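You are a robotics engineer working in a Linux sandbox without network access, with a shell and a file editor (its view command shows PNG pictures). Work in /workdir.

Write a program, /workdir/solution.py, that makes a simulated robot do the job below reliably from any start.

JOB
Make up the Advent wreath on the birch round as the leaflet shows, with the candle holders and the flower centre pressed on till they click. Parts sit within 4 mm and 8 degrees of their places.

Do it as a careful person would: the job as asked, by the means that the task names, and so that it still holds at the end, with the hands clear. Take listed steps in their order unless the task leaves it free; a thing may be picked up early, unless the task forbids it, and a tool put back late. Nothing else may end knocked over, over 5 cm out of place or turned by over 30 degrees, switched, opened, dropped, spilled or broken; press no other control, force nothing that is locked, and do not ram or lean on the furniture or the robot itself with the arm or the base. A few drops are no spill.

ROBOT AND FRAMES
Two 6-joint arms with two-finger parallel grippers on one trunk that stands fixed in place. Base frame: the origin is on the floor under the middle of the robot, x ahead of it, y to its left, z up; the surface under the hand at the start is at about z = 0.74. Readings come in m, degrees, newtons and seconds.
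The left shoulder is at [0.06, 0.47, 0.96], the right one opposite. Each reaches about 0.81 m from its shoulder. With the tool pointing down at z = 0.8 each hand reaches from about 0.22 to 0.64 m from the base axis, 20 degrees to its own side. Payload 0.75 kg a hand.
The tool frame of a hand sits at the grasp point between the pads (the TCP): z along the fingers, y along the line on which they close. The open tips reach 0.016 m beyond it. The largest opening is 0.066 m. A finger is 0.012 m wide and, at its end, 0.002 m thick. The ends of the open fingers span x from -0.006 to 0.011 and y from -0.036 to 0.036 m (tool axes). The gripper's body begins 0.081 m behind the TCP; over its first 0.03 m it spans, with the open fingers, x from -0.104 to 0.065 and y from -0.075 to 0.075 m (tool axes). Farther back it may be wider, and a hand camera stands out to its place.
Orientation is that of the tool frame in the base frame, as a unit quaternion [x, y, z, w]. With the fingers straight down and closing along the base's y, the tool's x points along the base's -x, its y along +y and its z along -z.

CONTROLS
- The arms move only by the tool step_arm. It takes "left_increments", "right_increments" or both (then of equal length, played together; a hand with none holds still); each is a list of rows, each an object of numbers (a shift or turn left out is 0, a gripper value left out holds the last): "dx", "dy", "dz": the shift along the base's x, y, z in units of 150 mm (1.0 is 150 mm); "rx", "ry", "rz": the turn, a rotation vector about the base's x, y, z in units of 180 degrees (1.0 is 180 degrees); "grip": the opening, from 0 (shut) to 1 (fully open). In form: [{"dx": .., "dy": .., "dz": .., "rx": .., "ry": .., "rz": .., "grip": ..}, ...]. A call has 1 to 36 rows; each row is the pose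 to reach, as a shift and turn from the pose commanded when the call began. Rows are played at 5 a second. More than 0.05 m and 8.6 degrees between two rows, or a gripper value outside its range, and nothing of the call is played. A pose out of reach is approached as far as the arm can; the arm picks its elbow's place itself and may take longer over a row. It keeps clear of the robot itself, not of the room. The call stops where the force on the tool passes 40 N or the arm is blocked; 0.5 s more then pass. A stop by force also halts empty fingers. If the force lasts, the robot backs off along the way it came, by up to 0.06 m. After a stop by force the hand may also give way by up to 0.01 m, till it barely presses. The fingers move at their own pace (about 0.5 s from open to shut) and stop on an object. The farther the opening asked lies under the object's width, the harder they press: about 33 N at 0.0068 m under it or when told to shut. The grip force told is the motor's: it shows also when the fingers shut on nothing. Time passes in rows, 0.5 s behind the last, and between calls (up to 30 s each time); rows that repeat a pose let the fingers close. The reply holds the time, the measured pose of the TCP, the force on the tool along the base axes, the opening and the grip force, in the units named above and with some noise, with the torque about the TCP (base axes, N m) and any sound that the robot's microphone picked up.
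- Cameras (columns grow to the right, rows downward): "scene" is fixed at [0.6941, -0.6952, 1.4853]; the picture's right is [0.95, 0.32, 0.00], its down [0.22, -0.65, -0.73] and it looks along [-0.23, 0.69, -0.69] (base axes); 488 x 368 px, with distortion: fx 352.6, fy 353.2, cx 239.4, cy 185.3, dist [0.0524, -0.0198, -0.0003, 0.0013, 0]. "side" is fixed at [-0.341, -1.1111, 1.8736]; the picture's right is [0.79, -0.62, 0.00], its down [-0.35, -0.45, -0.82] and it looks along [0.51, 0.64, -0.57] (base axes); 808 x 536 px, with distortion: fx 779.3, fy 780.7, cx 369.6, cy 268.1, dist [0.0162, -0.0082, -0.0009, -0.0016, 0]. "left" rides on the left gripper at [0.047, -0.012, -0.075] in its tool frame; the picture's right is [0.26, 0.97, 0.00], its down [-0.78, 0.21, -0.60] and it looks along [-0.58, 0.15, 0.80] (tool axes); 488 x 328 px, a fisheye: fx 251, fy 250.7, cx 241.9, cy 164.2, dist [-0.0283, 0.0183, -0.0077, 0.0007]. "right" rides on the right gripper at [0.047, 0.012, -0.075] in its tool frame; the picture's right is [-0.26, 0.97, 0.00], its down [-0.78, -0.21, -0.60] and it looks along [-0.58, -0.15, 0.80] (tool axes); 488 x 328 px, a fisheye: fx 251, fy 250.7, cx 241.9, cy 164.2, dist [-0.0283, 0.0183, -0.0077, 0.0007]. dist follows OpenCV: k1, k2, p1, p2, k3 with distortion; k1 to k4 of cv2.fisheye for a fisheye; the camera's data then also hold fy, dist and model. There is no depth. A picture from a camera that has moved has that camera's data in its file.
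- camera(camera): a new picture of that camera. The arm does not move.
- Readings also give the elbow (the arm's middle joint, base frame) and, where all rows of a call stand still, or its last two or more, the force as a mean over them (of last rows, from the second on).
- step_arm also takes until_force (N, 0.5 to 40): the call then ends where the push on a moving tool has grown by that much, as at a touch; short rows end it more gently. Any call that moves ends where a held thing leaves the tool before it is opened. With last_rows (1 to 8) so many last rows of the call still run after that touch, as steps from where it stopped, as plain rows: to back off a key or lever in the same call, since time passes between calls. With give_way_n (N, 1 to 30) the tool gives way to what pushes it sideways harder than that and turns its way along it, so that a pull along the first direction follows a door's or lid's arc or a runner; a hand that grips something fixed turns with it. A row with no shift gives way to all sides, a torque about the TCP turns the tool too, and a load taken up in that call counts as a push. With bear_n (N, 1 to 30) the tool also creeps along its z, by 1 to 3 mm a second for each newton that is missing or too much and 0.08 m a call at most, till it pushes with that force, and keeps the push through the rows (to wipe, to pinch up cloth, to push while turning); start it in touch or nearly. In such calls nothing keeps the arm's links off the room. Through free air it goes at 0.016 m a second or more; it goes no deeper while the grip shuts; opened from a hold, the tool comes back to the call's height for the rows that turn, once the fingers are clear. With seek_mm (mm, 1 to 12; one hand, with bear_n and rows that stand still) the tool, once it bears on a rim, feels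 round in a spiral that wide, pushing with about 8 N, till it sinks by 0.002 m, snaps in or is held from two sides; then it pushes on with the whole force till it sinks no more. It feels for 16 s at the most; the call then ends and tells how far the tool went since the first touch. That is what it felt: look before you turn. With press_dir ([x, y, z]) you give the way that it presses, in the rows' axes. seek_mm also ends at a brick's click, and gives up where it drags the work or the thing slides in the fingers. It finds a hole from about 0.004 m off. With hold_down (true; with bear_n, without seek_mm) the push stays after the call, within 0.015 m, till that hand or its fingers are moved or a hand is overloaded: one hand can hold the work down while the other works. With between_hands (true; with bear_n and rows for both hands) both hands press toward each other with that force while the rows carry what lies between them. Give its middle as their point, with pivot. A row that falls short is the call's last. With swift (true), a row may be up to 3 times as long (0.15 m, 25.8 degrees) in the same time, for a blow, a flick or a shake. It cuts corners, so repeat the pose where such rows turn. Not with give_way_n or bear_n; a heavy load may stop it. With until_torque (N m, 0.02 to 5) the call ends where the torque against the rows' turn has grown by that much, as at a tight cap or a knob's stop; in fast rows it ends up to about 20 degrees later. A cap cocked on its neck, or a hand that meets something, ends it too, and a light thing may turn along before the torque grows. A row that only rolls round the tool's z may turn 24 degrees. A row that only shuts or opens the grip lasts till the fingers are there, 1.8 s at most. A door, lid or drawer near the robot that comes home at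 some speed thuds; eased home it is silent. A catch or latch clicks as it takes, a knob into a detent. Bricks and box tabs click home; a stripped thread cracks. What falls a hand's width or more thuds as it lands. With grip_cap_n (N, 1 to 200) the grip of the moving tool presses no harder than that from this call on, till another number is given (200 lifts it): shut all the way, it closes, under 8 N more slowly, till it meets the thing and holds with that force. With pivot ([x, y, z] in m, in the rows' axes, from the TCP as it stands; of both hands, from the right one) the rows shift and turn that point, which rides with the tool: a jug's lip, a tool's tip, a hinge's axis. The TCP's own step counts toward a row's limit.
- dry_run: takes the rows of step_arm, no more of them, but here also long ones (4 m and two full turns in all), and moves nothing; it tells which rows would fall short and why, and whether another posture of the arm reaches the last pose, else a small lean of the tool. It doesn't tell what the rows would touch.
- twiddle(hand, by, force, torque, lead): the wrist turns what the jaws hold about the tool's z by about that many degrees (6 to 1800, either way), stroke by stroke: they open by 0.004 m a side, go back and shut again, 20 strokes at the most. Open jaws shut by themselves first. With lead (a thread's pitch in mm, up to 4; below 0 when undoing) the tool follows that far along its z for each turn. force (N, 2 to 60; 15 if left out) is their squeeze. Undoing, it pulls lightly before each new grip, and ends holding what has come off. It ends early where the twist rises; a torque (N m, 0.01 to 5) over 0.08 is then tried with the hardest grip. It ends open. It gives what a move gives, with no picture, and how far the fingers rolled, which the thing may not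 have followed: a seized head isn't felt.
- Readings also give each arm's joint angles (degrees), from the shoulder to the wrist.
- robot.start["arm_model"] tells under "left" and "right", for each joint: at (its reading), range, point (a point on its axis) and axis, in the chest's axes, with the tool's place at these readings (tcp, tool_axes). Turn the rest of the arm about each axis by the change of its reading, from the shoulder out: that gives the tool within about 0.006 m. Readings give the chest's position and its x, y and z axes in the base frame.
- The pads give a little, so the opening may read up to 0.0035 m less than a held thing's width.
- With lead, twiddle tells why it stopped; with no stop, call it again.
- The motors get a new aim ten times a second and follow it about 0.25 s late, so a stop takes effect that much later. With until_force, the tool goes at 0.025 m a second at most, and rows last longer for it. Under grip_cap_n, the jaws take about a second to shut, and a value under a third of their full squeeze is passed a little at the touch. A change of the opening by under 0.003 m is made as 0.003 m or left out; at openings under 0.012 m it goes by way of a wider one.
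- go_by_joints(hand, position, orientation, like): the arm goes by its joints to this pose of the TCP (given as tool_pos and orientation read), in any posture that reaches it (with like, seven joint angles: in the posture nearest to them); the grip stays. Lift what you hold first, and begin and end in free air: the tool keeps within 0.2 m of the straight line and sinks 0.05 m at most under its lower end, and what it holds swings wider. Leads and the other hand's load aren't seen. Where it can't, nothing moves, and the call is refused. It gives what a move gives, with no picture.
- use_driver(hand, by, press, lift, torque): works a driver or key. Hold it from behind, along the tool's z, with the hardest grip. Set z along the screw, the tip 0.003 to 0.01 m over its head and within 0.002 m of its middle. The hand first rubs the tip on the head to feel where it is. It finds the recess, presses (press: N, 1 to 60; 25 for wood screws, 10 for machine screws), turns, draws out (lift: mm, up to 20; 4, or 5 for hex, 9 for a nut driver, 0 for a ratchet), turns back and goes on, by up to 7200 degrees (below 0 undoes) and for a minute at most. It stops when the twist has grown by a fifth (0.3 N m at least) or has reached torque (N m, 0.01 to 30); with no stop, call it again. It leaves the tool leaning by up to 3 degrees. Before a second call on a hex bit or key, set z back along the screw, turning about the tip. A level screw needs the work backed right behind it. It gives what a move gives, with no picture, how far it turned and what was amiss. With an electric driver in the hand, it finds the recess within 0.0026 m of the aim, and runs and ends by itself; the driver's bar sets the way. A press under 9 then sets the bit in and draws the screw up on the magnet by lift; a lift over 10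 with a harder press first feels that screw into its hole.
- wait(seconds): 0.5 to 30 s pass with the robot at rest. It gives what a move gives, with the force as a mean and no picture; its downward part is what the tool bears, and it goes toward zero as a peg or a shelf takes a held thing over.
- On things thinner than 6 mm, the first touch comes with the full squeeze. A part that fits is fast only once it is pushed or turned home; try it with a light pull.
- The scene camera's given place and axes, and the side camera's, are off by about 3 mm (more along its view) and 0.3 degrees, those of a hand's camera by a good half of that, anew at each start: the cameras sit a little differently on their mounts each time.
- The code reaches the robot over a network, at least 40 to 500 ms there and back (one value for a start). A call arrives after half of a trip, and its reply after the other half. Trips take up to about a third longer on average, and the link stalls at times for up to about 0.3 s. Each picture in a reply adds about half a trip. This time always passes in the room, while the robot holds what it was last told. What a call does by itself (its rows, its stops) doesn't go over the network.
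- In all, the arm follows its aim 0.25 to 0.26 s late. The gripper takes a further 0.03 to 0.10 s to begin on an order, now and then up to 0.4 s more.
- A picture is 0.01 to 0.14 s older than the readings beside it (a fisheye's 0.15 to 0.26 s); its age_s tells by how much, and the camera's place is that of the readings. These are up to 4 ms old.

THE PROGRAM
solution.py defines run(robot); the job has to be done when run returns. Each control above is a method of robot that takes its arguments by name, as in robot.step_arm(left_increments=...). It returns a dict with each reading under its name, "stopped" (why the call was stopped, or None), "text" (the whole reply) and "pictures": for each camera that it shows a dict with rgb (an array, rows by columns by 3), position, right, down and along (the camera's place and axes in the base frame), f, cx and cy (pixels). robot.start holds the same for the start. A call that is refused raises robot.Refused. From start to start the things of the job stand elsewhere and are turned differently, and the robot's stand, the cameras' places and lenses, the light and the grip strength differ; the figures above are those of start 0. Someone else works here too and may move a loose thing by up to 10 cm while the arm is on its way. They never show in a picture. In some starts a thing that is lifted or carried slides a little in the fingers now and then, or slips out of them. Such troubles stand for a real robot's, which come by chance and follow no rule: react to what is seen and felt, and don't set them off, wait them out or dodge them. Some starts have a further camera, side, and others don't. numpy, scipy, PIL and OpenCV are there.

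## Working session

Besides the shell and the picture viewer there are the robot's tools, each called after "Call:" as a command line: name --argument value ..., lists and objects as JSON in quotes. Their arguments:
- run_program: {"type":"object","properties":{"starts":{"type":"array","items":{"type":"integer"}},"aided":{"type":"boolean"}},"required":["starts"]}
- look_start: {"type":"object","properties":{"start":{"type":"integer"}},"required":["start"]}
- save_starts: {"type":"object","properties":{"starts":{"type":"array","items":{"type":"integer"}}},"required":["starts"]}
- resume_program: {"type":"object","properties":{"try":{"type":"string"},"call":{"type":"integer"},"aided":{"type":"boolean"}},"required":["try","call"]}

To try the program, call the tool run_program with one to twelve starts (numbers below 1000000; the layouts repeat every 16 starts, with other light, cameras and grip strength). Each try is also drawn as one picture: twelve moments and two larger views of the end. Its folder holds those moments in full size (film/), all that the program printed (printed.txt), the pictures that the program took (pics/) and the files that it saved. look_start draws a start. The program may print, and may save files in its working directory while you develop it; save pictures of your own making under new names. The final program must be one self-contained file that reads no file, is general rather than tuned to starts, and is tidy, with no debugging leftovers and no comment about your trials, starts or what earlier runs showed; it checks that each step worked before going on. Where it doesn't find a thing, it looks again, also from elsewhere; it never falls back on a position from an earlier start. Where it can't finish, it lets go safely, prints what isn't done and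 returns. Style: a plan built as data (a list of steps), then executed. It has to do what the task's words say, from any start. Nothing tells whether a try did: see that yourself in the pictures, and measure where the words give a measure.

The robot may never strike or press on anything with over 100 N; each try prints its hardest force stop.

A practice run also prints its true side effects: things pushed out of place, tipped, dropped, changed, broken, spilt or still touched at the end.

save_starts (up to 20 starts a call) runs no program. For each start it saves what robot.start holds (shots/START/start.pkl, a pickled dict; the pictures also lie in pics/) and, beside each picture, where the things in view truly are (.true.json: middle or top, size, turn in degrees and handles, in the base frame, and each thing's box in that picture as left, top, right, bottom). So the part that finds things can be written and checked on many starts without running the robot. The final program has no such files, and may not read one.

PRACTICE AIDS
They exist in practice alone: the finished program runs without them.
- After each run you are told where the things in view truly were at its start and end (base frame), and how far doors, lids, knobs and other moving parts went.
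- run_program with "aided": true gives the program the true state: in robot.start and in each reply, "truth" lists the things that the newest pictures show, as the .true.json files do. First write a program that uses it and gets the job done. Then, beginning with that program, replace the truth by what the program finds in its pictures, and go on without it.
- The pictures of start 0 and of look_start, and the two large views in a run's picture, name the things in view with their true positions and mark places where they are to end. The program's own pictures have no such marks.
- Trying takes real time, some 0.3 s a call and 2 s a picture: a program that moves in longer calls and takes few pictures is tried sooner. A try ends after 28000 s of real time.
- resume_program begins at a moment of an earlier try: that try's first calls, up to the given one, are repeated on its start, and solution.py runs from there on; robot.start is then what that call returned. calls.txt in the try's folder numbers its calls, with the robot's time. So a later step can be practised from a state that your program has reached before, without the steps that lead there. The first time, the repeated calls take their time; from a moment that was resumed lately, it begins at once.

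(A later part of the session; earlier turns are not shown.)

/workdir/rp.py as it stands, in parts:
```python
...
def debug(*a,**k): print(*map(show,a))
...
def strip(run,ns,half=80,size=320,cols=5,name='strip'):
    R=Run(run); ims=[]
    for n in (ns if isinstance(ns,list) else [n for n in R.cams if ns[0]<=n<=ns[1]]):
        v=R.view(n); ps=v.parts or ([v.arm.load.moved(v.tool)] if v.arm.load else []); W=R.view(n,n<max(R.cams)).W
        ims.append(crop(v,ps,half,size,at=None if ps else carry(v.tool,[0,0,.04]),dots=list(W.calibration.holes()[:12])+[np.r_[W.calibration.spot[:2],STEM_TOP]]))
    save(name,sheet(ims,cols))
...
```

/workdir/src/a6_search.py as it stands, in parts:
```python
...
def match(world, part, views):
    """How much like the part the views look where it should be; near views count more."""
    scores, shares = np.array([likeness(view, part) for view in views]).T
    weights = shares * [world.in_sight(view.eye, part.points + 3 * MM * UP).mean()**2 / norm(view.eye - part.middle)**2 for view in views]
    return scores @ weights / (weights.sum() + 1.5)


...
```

View /workdir/v/strip.png

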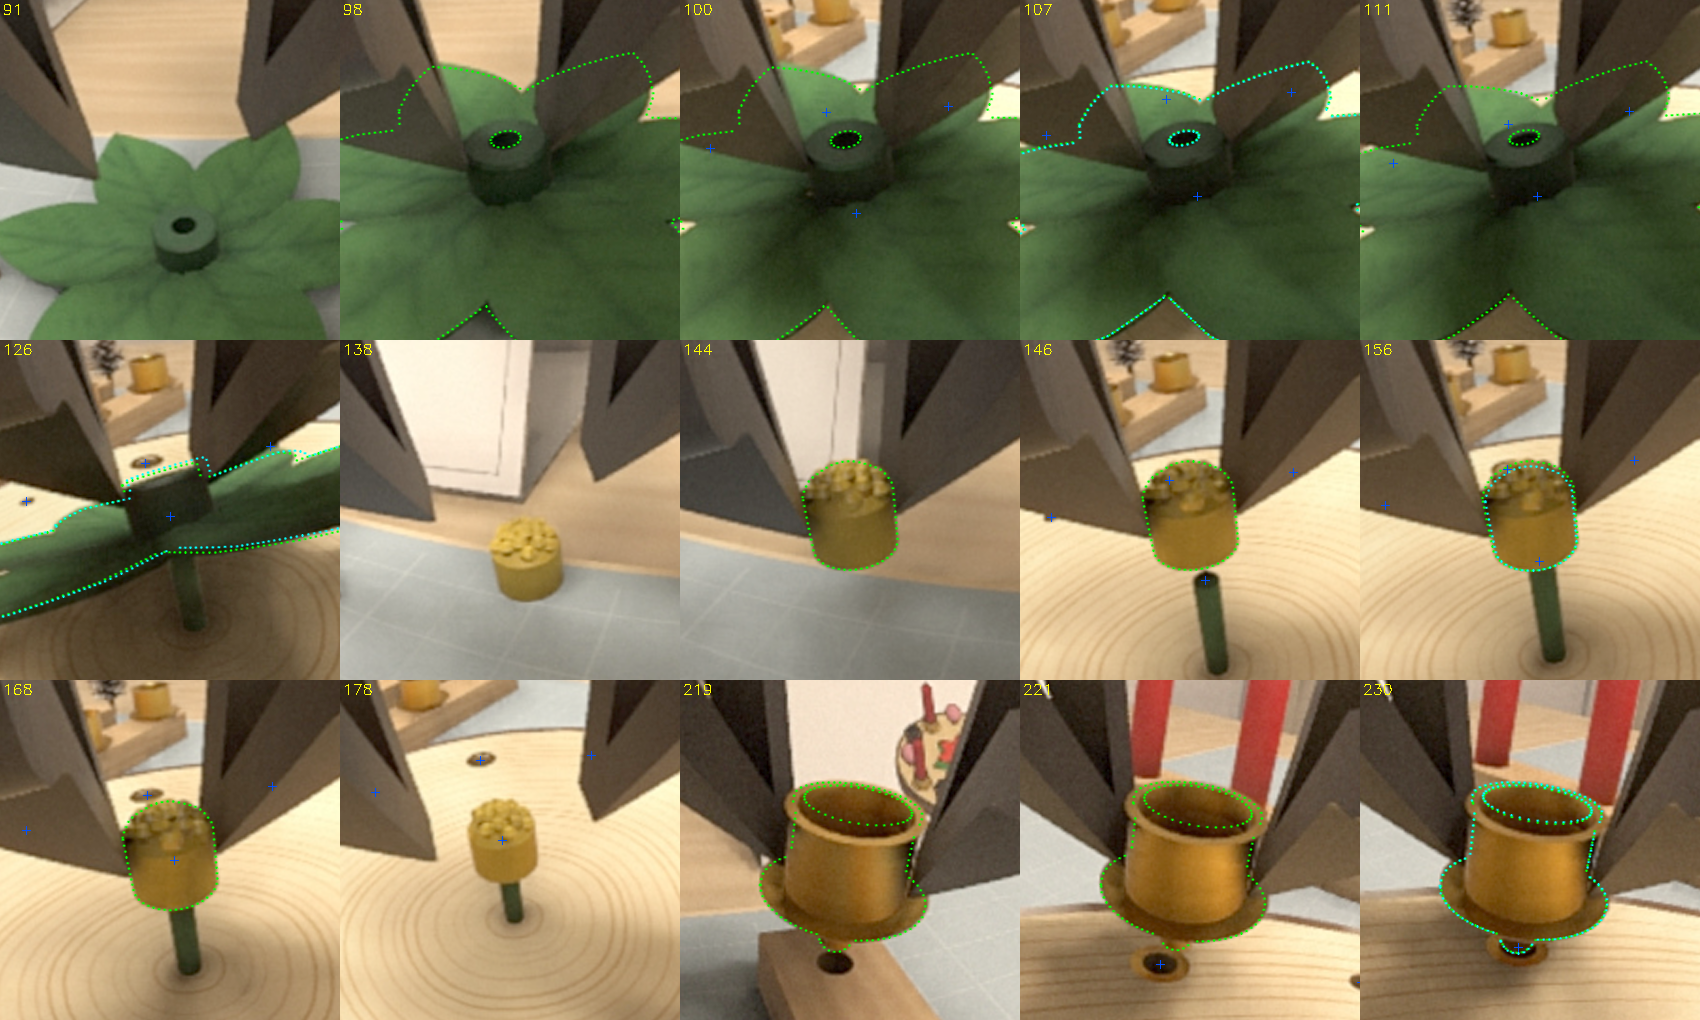

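```bash
cd /workdir && cat > dl.py <<'E'
import sys,glob,re
d=glob.glob(f'/workdir/runs/*{sys.argv[1]}')[-1]; a,b=map(int,sys.argv[2].split('-')) if len(sys.argv)>2 else (0,99999); skip=sys.argv[3].split(',') if len(sys.argv)>3 else []
out=[]
for l in open(d+'/debug.txt'):
    m=re.match(r'(\d+)\|(\d+) (.*)',l)
    if not m: out.append(l.rstrip()[:200]); continue
    if not a<=int(m[1])<=b: continue
    t=m[3].strip()
    if any(t.startswith(s) for s in skip): continue
    t=re.sub(r'\[\s+','[',re.sub(r'\s+',' ',t)); t=re.sub(r'<[a-z ]+ foot ','<',t).replace(' ]',']')
    if t.startswith('lower'):
        t=re.sub(r'lower (\S+)0 (\[.*?\]).*',r'\1\2',t)
        if out and out[-1].startswith('   L'): out[-1]+=' '+t
        else: out.append('   L '+t)
    else: out.append(m[1]+' '+t[:170])
print('\n'.join(out))
E
python dl.py 011_start14 252-1000 holes,close_in,pre-grasp,hover | head -150
```

```text
252 in hand [0.1 -0.2 -0.7 1.1 -0.6 -0.4] 0.89 27.50 <[549.8 -21. 781.4] tilt 1 az 18>
   L 773.0[-0.5 0.4 -0.2] 769.5[0.7 -0.6 3.3] 769.5[1.4 -0.8 3.3] 769.5[1.3 -0.8 3.3]
261 in hand [-0.3 0.3 0.7 -0.2 -1.1 0.6] 0.89 27.50 <[554.3 -26.2 772.7] tilt 2 az 90>
261 blocked <[553.9 -25.3 773.] tilt 1 az 82>
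   L 773.0[-0.4 0.2 0.6] 769.5[0.5 -1.2 1.8] 769.5[0.6 -1.2 1.8] 769.5[0.8 -0.3 0.2] 766.0[0.9 -0.3 3.6] 766.0[1. -0.3 2.8] 766.0[0.9 -0.5 1.7]
276 in hand [-0.2 0.1 0.7 -0.2 -1.8 -0.1] 0.89 27.50 <[552.4 -22.4 767.7] tilt 5 az 123>
277 press 6 [-1.4 2.8 -0.7] [0.1 -2.2 11.] [1.5 -1.1 -1.1]
278 press 12 [-1.8 4.8 -1.2] [2.2 -4.8 19.] [2.9 -1.8 -2.]
279 press 18 [-2.1 6.5 -2.3] [12.4 -13.5 25.1] [4. -2.7 -2.9]
280 press 24 [-2.3 7.9 -2.8] [9.8 -15.3 30.] [5.2 -3.7 -3.9]
281 # stopped in row 4 (left hand): the force on the tool passed its limit at 44 N (the readings are from after the stop); the commanded pose is now the measured one ['stoppe
282 clicked False
285 placed [-2.1 -1.3 9.3 -4.3 -7.2 1.] (0.85 1.00)
289 inspect <[599.2 219. 751.4] tilt 2 az 163> 0.89 True
289 MOVE candle holder 0 left 30.00 2.59
301 grip 27.90 33.60
303 TROUBLE the fingers missed the candle holder
307 inspect <[599.5 218.9 751.7] tilt 2 az 153> 0.88 True
307 MOVE candle holder 0 left 30.00 2.58
316 grip 27.50 32.70
318 in hand [-1.2 0.7 4.6 -2.2 3. 1.5] 0.86 27.20 <[609.5 215.8 795.] tilt 4 az -149>
320 in hand [1.1 -1. -3.2 1.7 5.2 -1.5] 0.86 27.20 <[546.2 124.1 803.9] tilt 4 az -30>
322 in hand [0. 0. 0. 0.1 0.3 -0.4] 0.86 27.20 <[552.3 122.3 800.8] tilt 1 az 155>
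   L 773.0[0.8 -0. 0.1] 769.5[0.2 0.1 1.1] 766.0[1. -0.7 4.3] 766.0[1.8 -1.1 4.2] 766.0[2.1 -1.1 1.4]
333 in hand [-0.6 1. 2.7 -1.8 -5.7 1.4] 0.85 27.20 <[554.2 122. 766.2] tilt 8 az 143>
334 press 6 [-1.9 2.3 -0.2] [5.2 -4.3 2.7] [0.9 -0.2 -0.5]
335 press 12 [-2.7 3.4 -0.2] [10. -6.1 6.4] [1.6 -0.9 -1.7]
336 press 18 [-5.2 5.2 -0.7] [8.9 -6.3 10.8] [2.4 -1. -2.6]
337 press 24 [-7.3 7.7 -1.4] [10.1 -7.8 17.2] [3.3 -1.3 -3.7]
338 press 30 [-8.3 9.3 -2.] [14.1 -9.9 23.1] [3.9 -1.3 -4.1]
339 press 35 [-9.2 10.7 -3.1] [15.4 -11.3 26.6] [4.6 -1.4 -4.7]
340 clicked False
343 placed [-1.3 -0.1 10.5 -2.9 -6.8 0.2] (0.86 1.00)
343 no direct move
347 inspect <[689.8 428.5 744.5] tilt 8 az 5> 0.68 False
349 inspect <[692.6 427.7 745.7] tilt 4 az 32> 0.98 True
349 MOVE pine cone pick 10 left 35.00 1.94
358 grip 37.10 33.00
360 in hand [0.1 -0.3 -0.5 0.8 -0.7 -0.6] 0.82 37.10 <[698.2 426.7 791.9] tilt 2 az 61>
362 in hand [-0.7 0.1 -0. 0.2 1.8 -0.1] 0.71 37.10 <[574.8 28.2 801.3] tilt 0 az -106>
   L 773.0[0.4 0.1 1.2] 769.5[0.6 0.1 1.4] 766.0[1.1 -0.3 4.9] 766.0[3.7 -2.5 5.] 766.0[0.9 0.5 -0.7]
371 in hand [-0.2 -0.2 0.1 -0.3 4.4 0.3] 0.68 37.10 <[571.3 34.2 765.7] tilt 5 az -57>
   L lower 760.68 [-1. 1.6 1.4] [-1.4 0.8 2.4]
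375 placed [-0.5 -0.5 -2. -0.9 -0.1 0.] (0.68 1.00)
379 inspect <[718.5 313.9 745.6] tilt 0 az -142> 0.78 False
381 inspect <[718.1 312.9 745.3] tilt 2 az 81> 0.89 False
383 inspect <[717.6 312.9 745.7] tilt 2 az 71> 0.99 True
383 MOVE pine cone pick 7 left 30.00 1.70
391 grip 37.10 33.20
393 in hand [0.7 -0. -0.4 -0.4 1.6 0.3] 0.77 37.10 <[723.7 313.6 787.5] tilt 1 az 25>
395 in hand [1.1 0.2 -0.5 0.2 -3. -0.1] 0.53 37.10 <[453.6 -48.6 800.9] tilt 4 az 169>
397 in hand [2.1 -1.2 -1.6 -0.2 16.4 0.2] 0.65 37.10 <[442.5 -43.3 798.1] tilt 15 az -31>
399 in hand [-2.1 -0.1 0. -0.1 2.8 0.1] 0.61 37.10 <[453.7 -49. 799.6] tilt 2 az -58>
   L 773.0[-0.2 0.3 0.6] 769.5[0.1 -1.1 3.] 769.5[0.4 -1.4 2.8] 769.5[0.4 -1.4 2.8]
411 in hand [0.3 0.1 -0.1 0.1 -2.2 -0.2] 0.74 37.10 <[449.6 -48. 772.4] tilt 3 az 140>
411 blocked <[445.4 -44.4 773.] tilt 9 az -30>
415 in hand [-0.8 0.4 -0.6 -0.3 14.8 1.2] 1.12 37.10 <[444.9 -47. 804.8] tilt 13 az -6>
415 TROUBLE no way to set the pine cone pick in as it is held
424 inspect <[528. 258.7 748.2] tilt 4 az -69> 0.81 False
426 inspect <[529.4 257.8 747.3] tilt 1 az -78> 0.88 False
428 inspect <[529. 258.4 747.8] tilt 3 az -82> 1.14 True
428 MOVE pine cone pick 7 left 30.00 1.98
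436 grip 36.70 32.60
438 in hand [2. -0.9 1.1 0.7 17.1 -0.8] 0.70 36.70 <[533.5 261.3 797.7] tilt 19 az -80>
440 in hand [-1.2 -0.2 0.5 0.5 3.3 -0.8] 0.57 36.70 <[450.6 -50.1 801.8] tilt 2 az -72>
   L 773.0[1.7 0.1 3.] 773.0[0.9 0.1 -0.1] 769.5[0.7 0.2 1.5] 766.0[1.1 -1. 4.9] 766.0[1.2 -1.1 4.9] 766.0[1.8 -2. 4.7]
452 in hand [0.9 0.2 -0.5 0.9 2.3 -1.3] 0.64 36.70 <[450. -45.5 770.9] tilt 3 az -48>
452 blocked <[449. -42.9 772.9] tilt 5 az -46>
   L 773.0[1.8 0.4 0.3] 769.5[1.4 0.4 2.1] 769.5[1. -0.6 1.9] 769.5[0.9 -0.7 2.]
463 in hand [-0.4 0.2 2.4 -0.1 3.2 0.] 0.58 36.70 <[450.3 -47.2 770.9] tilt 4 az -58>
463 blocked <[448.3 -42.9 773.] tilt 6 az -57>
467 in hand [0.2 1.5 2.1 -2.6 -29.7 1.3] 0.65 36.70 <[472. -49.4 807.9] tilt 31 az 176>
469 in hand [-0.3 -0. 1.4 -0.5 -0.8 0.3] 0.46 36.70 <[456.1 -48.8 800.1] tilt 3 az 179>
   L 773.0[1.4 -0.2 3.3] 773.0[1.2 -0.1 0.4] 769.5[1.2 -0.2 3.9] 769.5[1.9 -1.1 3.8] 769.5[2. -1.2 3.8]
481 in hand [0.9 -0.8 -0.3 -0.5 12.7 0.5] 0.64 36.70 <[446.3 -43.3 773.6] tilt 10 az -52>
481 blocked <[444.2 -42.1 773.1] tilt 17 az -46>
485 in hand [-2. 0.6 -0.4 -0.7 -12.8 0.5] 0.67 36.70 <[461.9 -52.2 800.6] tilt 14 az 158>
487 in hand [0.4 0.3 0.1 0.4 -1.2 -0.3] 0.59 36.70 <[455.6 -48.4 799.7] tilt 2 az 153>
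   L 773.0[-0.1 0. 0.7] 769.5[0.5 -1. 2.2] 769.5[0.7 -0. -0.1] 766.0[1.2 -0.4 0.8]
498 in hand [-0. 0.4 0.5 -0.6 4.4 0.5] 0.68 36.70 <[448.4 -44. 766.8] tilt 2 az -67>
   L lower 761.79 [-0.4 1.1 1.8] [-3.7 6.1 5.9] lower 761.79 [0.4 -0.1 -0.2] [-5.4 10.3 4.]
503 placed [0.2 -0. -0.4 -2. -0.7 -0.] (0.69 1.00)
503 no direct move
507 inspect <[605.7 330.4 746.6] tilt 0 az -42> 1.03 False
509 inspect <[605.6 330.3 746.6] tilt 0 az -19> 1.18 True
509 MOVE bauble pick 8 left 35.00 2.51
521 grip 32.30 33.20
523 in hand [0.9 -0.7 -0.1 -0.4 -0.2 0.4] 1.13 32.30 <[610.9 330.8 794.6] tilt 2 az -96>
525 in hand [-0.2 0.3 0.2 0.5 -0.1 -0.1] 1.07 32.30 <[507.9 -46. 801.] tilt 2 az -174>
   L 773.0[0.4 0.3 0.8] 769.5[0.7 -0.5 3.3] 769.5[0.8 -0.5 3.2] 769.5[1. -0.7 3.2]
535 in hand [0.1 -0.1 -0. 0.2 3.6 -0.3] 1.15 32.30 <[501.1 -44.3 772.9] tilt 3 az -29>
535 blocked <[500.9 -44.3 773.] tilt 3 az -29>
   L 773.0[1. -1. 1.4] 769.5[1.4 -1.2 3.9] 769.5[1.6 -1.5 3.9] 769.5[1.5 -1.3 3.9]
551 in hand [-0.3 0.2 0.7 0.6 6.8 -0.6] 1.16 32.30 <[501.1 -44.3 773.3] tilt 5 az -14>
551 blocked <[502.4 -44.6 773.2] tilt 3 az -11>
   L 773.0[0.6 -0.7 3.2] 773.0[0.6 -0.8 3.2] 773.0[0.7 -1.4 1.2] 769.5[0.6 -2.3 3.1] 769.5[0.3 -2.7 3.1] 769.5[0.1 -2.1 3.1]
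567 in hand [0.1 -0.1 -0.4 0.2 2.6 -0.3] 1.13 32.30 <[505.5 -44.8 773.2] tilt 1 az -11>
567 blocked <[505.3 -44.8 773.2] tilt 2 az -11>
   L 773.0[-0.7 1.9 -0.9] 769.5[-0.3 -0.8 2.8] 769.5[1. -2.4 2.9] 769.5[0.9 -2. 2.8]
586 in hand [0.5 -0.1 -0.8 -2.1 -15.9 1.1] 1.08 32.30 <[514.9 -44.7 774.4] tilt 18 az 175>
586 blocked <[512.5 -44.4 773.5] tilt 13 az 175>
590 in hand [-0.2 -0. 0. -0.1 0.3 -0.1] 1.09 32.30 <[512.4 -43.5 801.] tilt 2 az -157>
   L 773.0[-0.8 -0.7 0.2] 769.5[-0.1 -1.2 3.8] 769.5[-0. -1.2 3.8] 769.5[0.2 -1.2 3.7]
608 in hand [-0. -0.1 0.1 0.5 5.6 -0.4] 1.15 32.30 <[502.3 -45.5 773.5] tilt 4 az -23>
608 blocked <[505.7 -46.1 773.3] tilt 1 az -144>
   L 773.0[1.1 -1.2 2.7] 773.0[1.1 -1.2 2.6] 773.0[0.2 0.2 0.1] 769.5[1.9 -0. 1.7] 769.5[1.8 0.1 1.6] 769.5[1.7 0.1 1.6]
628 in hand [0.3 -0.2 -0.7 -0.6 -1.5 0.3] 1.11 32.30 <[501.8 -42.9 771.9] tilt 6 az 176>
628 blocked <[501.7 -43. 772.4] tilt 8 az 174>
632 in hand [-0.5 0.1 0.8 0.3 2. -0.3] 1.11 32.30 <[505.8 -43.1 792.5] tilt 2 az -58>
632 TROUBLE the bauble pick won't go in
641 inspect <[565.5 423.2 746.8] tilt 1 az 25> 0.88 False
643 inspect <[565.5 423.2 746.7] tilt 1 az 27> 0.89 False
646 inspect <[565.7 423.3 746.8] tilt 0 az 6> 0.96 False
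649 inspect <[565.4 423. 746.8] tilt 1 az 40> 1.11 True
649 MOVE bauble pick 8 left 35.00 2.49
663 grip 32.30 33.30
665 in hand [0.8 -0.5 -0.6 -0.3 -0.7 0.3] 1.13 32.30 <[570.1 425.7 796.9] tilt 2 az -98>
667 in hand [-0.2 0.2 -0.1 0.1 -0.2 -0.4] 1.09 32.30 <[506.6 -46.4 800.4] tilt 1 az -179>
   L 773.0[0. 0.3 0.4] 769.5[0.8 -0.3 2.8] 769.5[0.9 -0.3 2.7] 769.5[1. -0.2 2.6]
686 in hand [0.2 -0.2 -0.1 -0.2 3.4 -0.] 1.16 32.30 <[501.4 -43.7 772.3] tilt 2 az -47>
686 blocked <[501.1 -43.7 772.6] tilt 2 az -49>
   L 773.0[1.1 -0.2 1.4] 769.5[2.5 -2.1 5.5] 769.5[2.1 -1.1 4.] 769.5[2.2 -1.1 3.9]
700 in hand [-0.3 0.2 0.6 0. -1.8 -0.1] 1.10 32.30 <[508.7 -45. 773.5] tilt 4 az -179>
700 blocked <[508.9 -45.1 773.3] tilt 4 az 180>
704 in hand [0.1 -0.1 -0.6 -0.4 -1.3 -0.] 1.10 32.30 <[509.8 -43.5 794.9] tilt 3 az -168>
   L 773.0[-0.2 0.2 0.2] 769.5[0.5 -1.6 5.] 769.5[3.5 -3.5 8.] 769.5[2.2 -1.2 3.8]
712 in hand [0.1 -0.1 -0.1 0.3 21.9 -0.4] 1.17 32.30 <[492.6 -41.7 775.4] tilt 18 az -17>
712 blocked <[499. -43.2 773.8] tilt 9 az -20>
716 in hand [0.1 0.1 -0.1 0. -12.1 -0.2] 1.07 32.30 <[514.9 -47. 801.8] tilt 14 az 175>
718 in hand [-0.1 0.1 0.3 0.1 0.2 -0.1] 1.11 32.30 <[509.7 -46.3 797.6] tilt 2 az -164>
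   L 773.0[-0.5 -1.1 2.1] 773.0[0.6 -2.8 3.7] 773.0[-0. 0.2 -0.] 769.5[0.1 0.6 -1.] 766.0[0.4 -0. 4.4] 766.0[0.7 -0.2 3.] 766.0[0.3 0.3 0.1]
733 in hand [0.4 -0.4 -0.6 -1.2 0.7 0.6] 1.09 32.30 <[501.2 -42.7 766.7] tilt 2 az -178>
   L lower 761.68 [-0.2 0.5 3.9] [-5.1 6.5 1.9] lower 761.68 [0.1 0.3 0.6] [-3.9 5.6 3.1]
738 placed [-0.7 0.5 -0.3 2.5 2. -0.5] (0.94 0.98)
742 inspect <[375.4 289.3 741.1] tilt 0 az -131> 0.10 False
742 TROUBLE lost sight of the bauble pick
747 inspect <[398.9 436.1 739.2] tilt 1 az 29> 1.04 False
749 inspect <[398.8 436.3 739.2] tilt 1 az -12> 1.18 True
749 MOVE bauble pick 11 left 30.00 1.94
760 grip 32.30 33.30
762 in hand [0.8 -0.6 -0.7 0.1 0.1 0.2] 1.08 32.30 <[407.5 433. 794.9] tilt 1 az -99>
764 in hand [-0.3 -0.1 0.7 -0.1 0.9 -0.3] 1.07 32.30 <[574. 80.7 800.5] tilt 1 az -159>
   L 773.0[-0.4 0.1 -0.9] 769.5[-0.2 -0. 2.3] 769.5[0. -0.4 2.2] 769.5[0.2 -0.5 2.2]
776 in hand [0. 0.2 -0. 0.2 1.7 -0.3] 1.14 32.30 <[569.5 85.6 771.8] tilt 1 az -57>
776 blocked <[569.3 85.7 772.2] tilt 1 az -89>
   L 773.0[1.3 -0.7 3.6] 773.0[0.5 0.2 0.3] 769.5[0.7 -0.2 3.8] 769.5[1.1 -0.6 3.8] 769.5[2.1 -1. 4.1]
796 in hand [-0.3 -0. 0.5 0.7 7.5 -0.5] 1.14 32.30 <[568.6 86.4 773.3] tilt 4 az -52>
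796 blocked <[568.6 86.3 773.3] tilt 4 az -51>
   L 773.0[-0.8 -0.1 0.1] 769.5[0.4 -1.4 3.6] 769.5[1.6 -2.3 3.4] 769.5[1.7 -2.4 3.5]
810 in hand [0.2 -0. -0.2 0.2 9.3 -0.5] 1.17 32.30 <[568.5 84.6 773.7] tilt 9 az -48>
```

```bash
cd /workdir; ls; wc -l src/*.py; cat build.sh
```

```text
__pycache__
build.sh
cal.pkl
common.py
dl.py
dots.py
e7cal.pkl
lib.py
mount.pkl
pics
rp.py
runs
shots
sim.py
solution.py
src
src_old
start0
t1.py
t10.py
t11.py
t12.py
t13.py
t14.py
t15.py
t16.py
t17.py
t18.py
t19.py
t2.py
t20.py
t21.py
t22.py
t23.py
t24.py
t25.py
t26.py
t27.py
t28.py
t29.py
t3.py
t30.py
t31.py
t32.py
t33.py
t34.py
t35.py
t36.py
t37.py
t38.py
t39.py
t4.py
t40.py
t41.py
t42.py
t43.py
t44.py
t5.py
t6.py
t7.py
t8.py
t9.py
v
  162 src/a1_geometry.py
  267 src/a2_views.py
  154 src/a3_arm.py
  203 src/a4_world.py
  100 src/a5_sight.py
  150 src/a6_search.py
   85 src/a7_moves.py
  126 src/a8_grips.py
  215 src/a9_actions.py
   45 src/dev.py
   34 src/e2.py
   34 src/e3.py
   30 src/e4.py
   24 src/e5.py
   35 src/e6.py
   26 src/e7.py
   42 src/exp0.py
   22 src/kin0.py
  126 src/z_plan.py
 1880 total
#!/bin/bash
# build.sh dev [eN] : everything + recorder (+ experiment) ; build.sh : final (debug lines stripped)
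cd /workdir
if [ -n "$1" ]; then cat src/a*.py src/z*.py src/dev.py ${2:+src/$2.py} > solution.py; else cat src/a*.py src/z*.py | grep -v '^ *debug(' > solution.py; fi
python -m py_compile solution.py && wc -l solution.py
```

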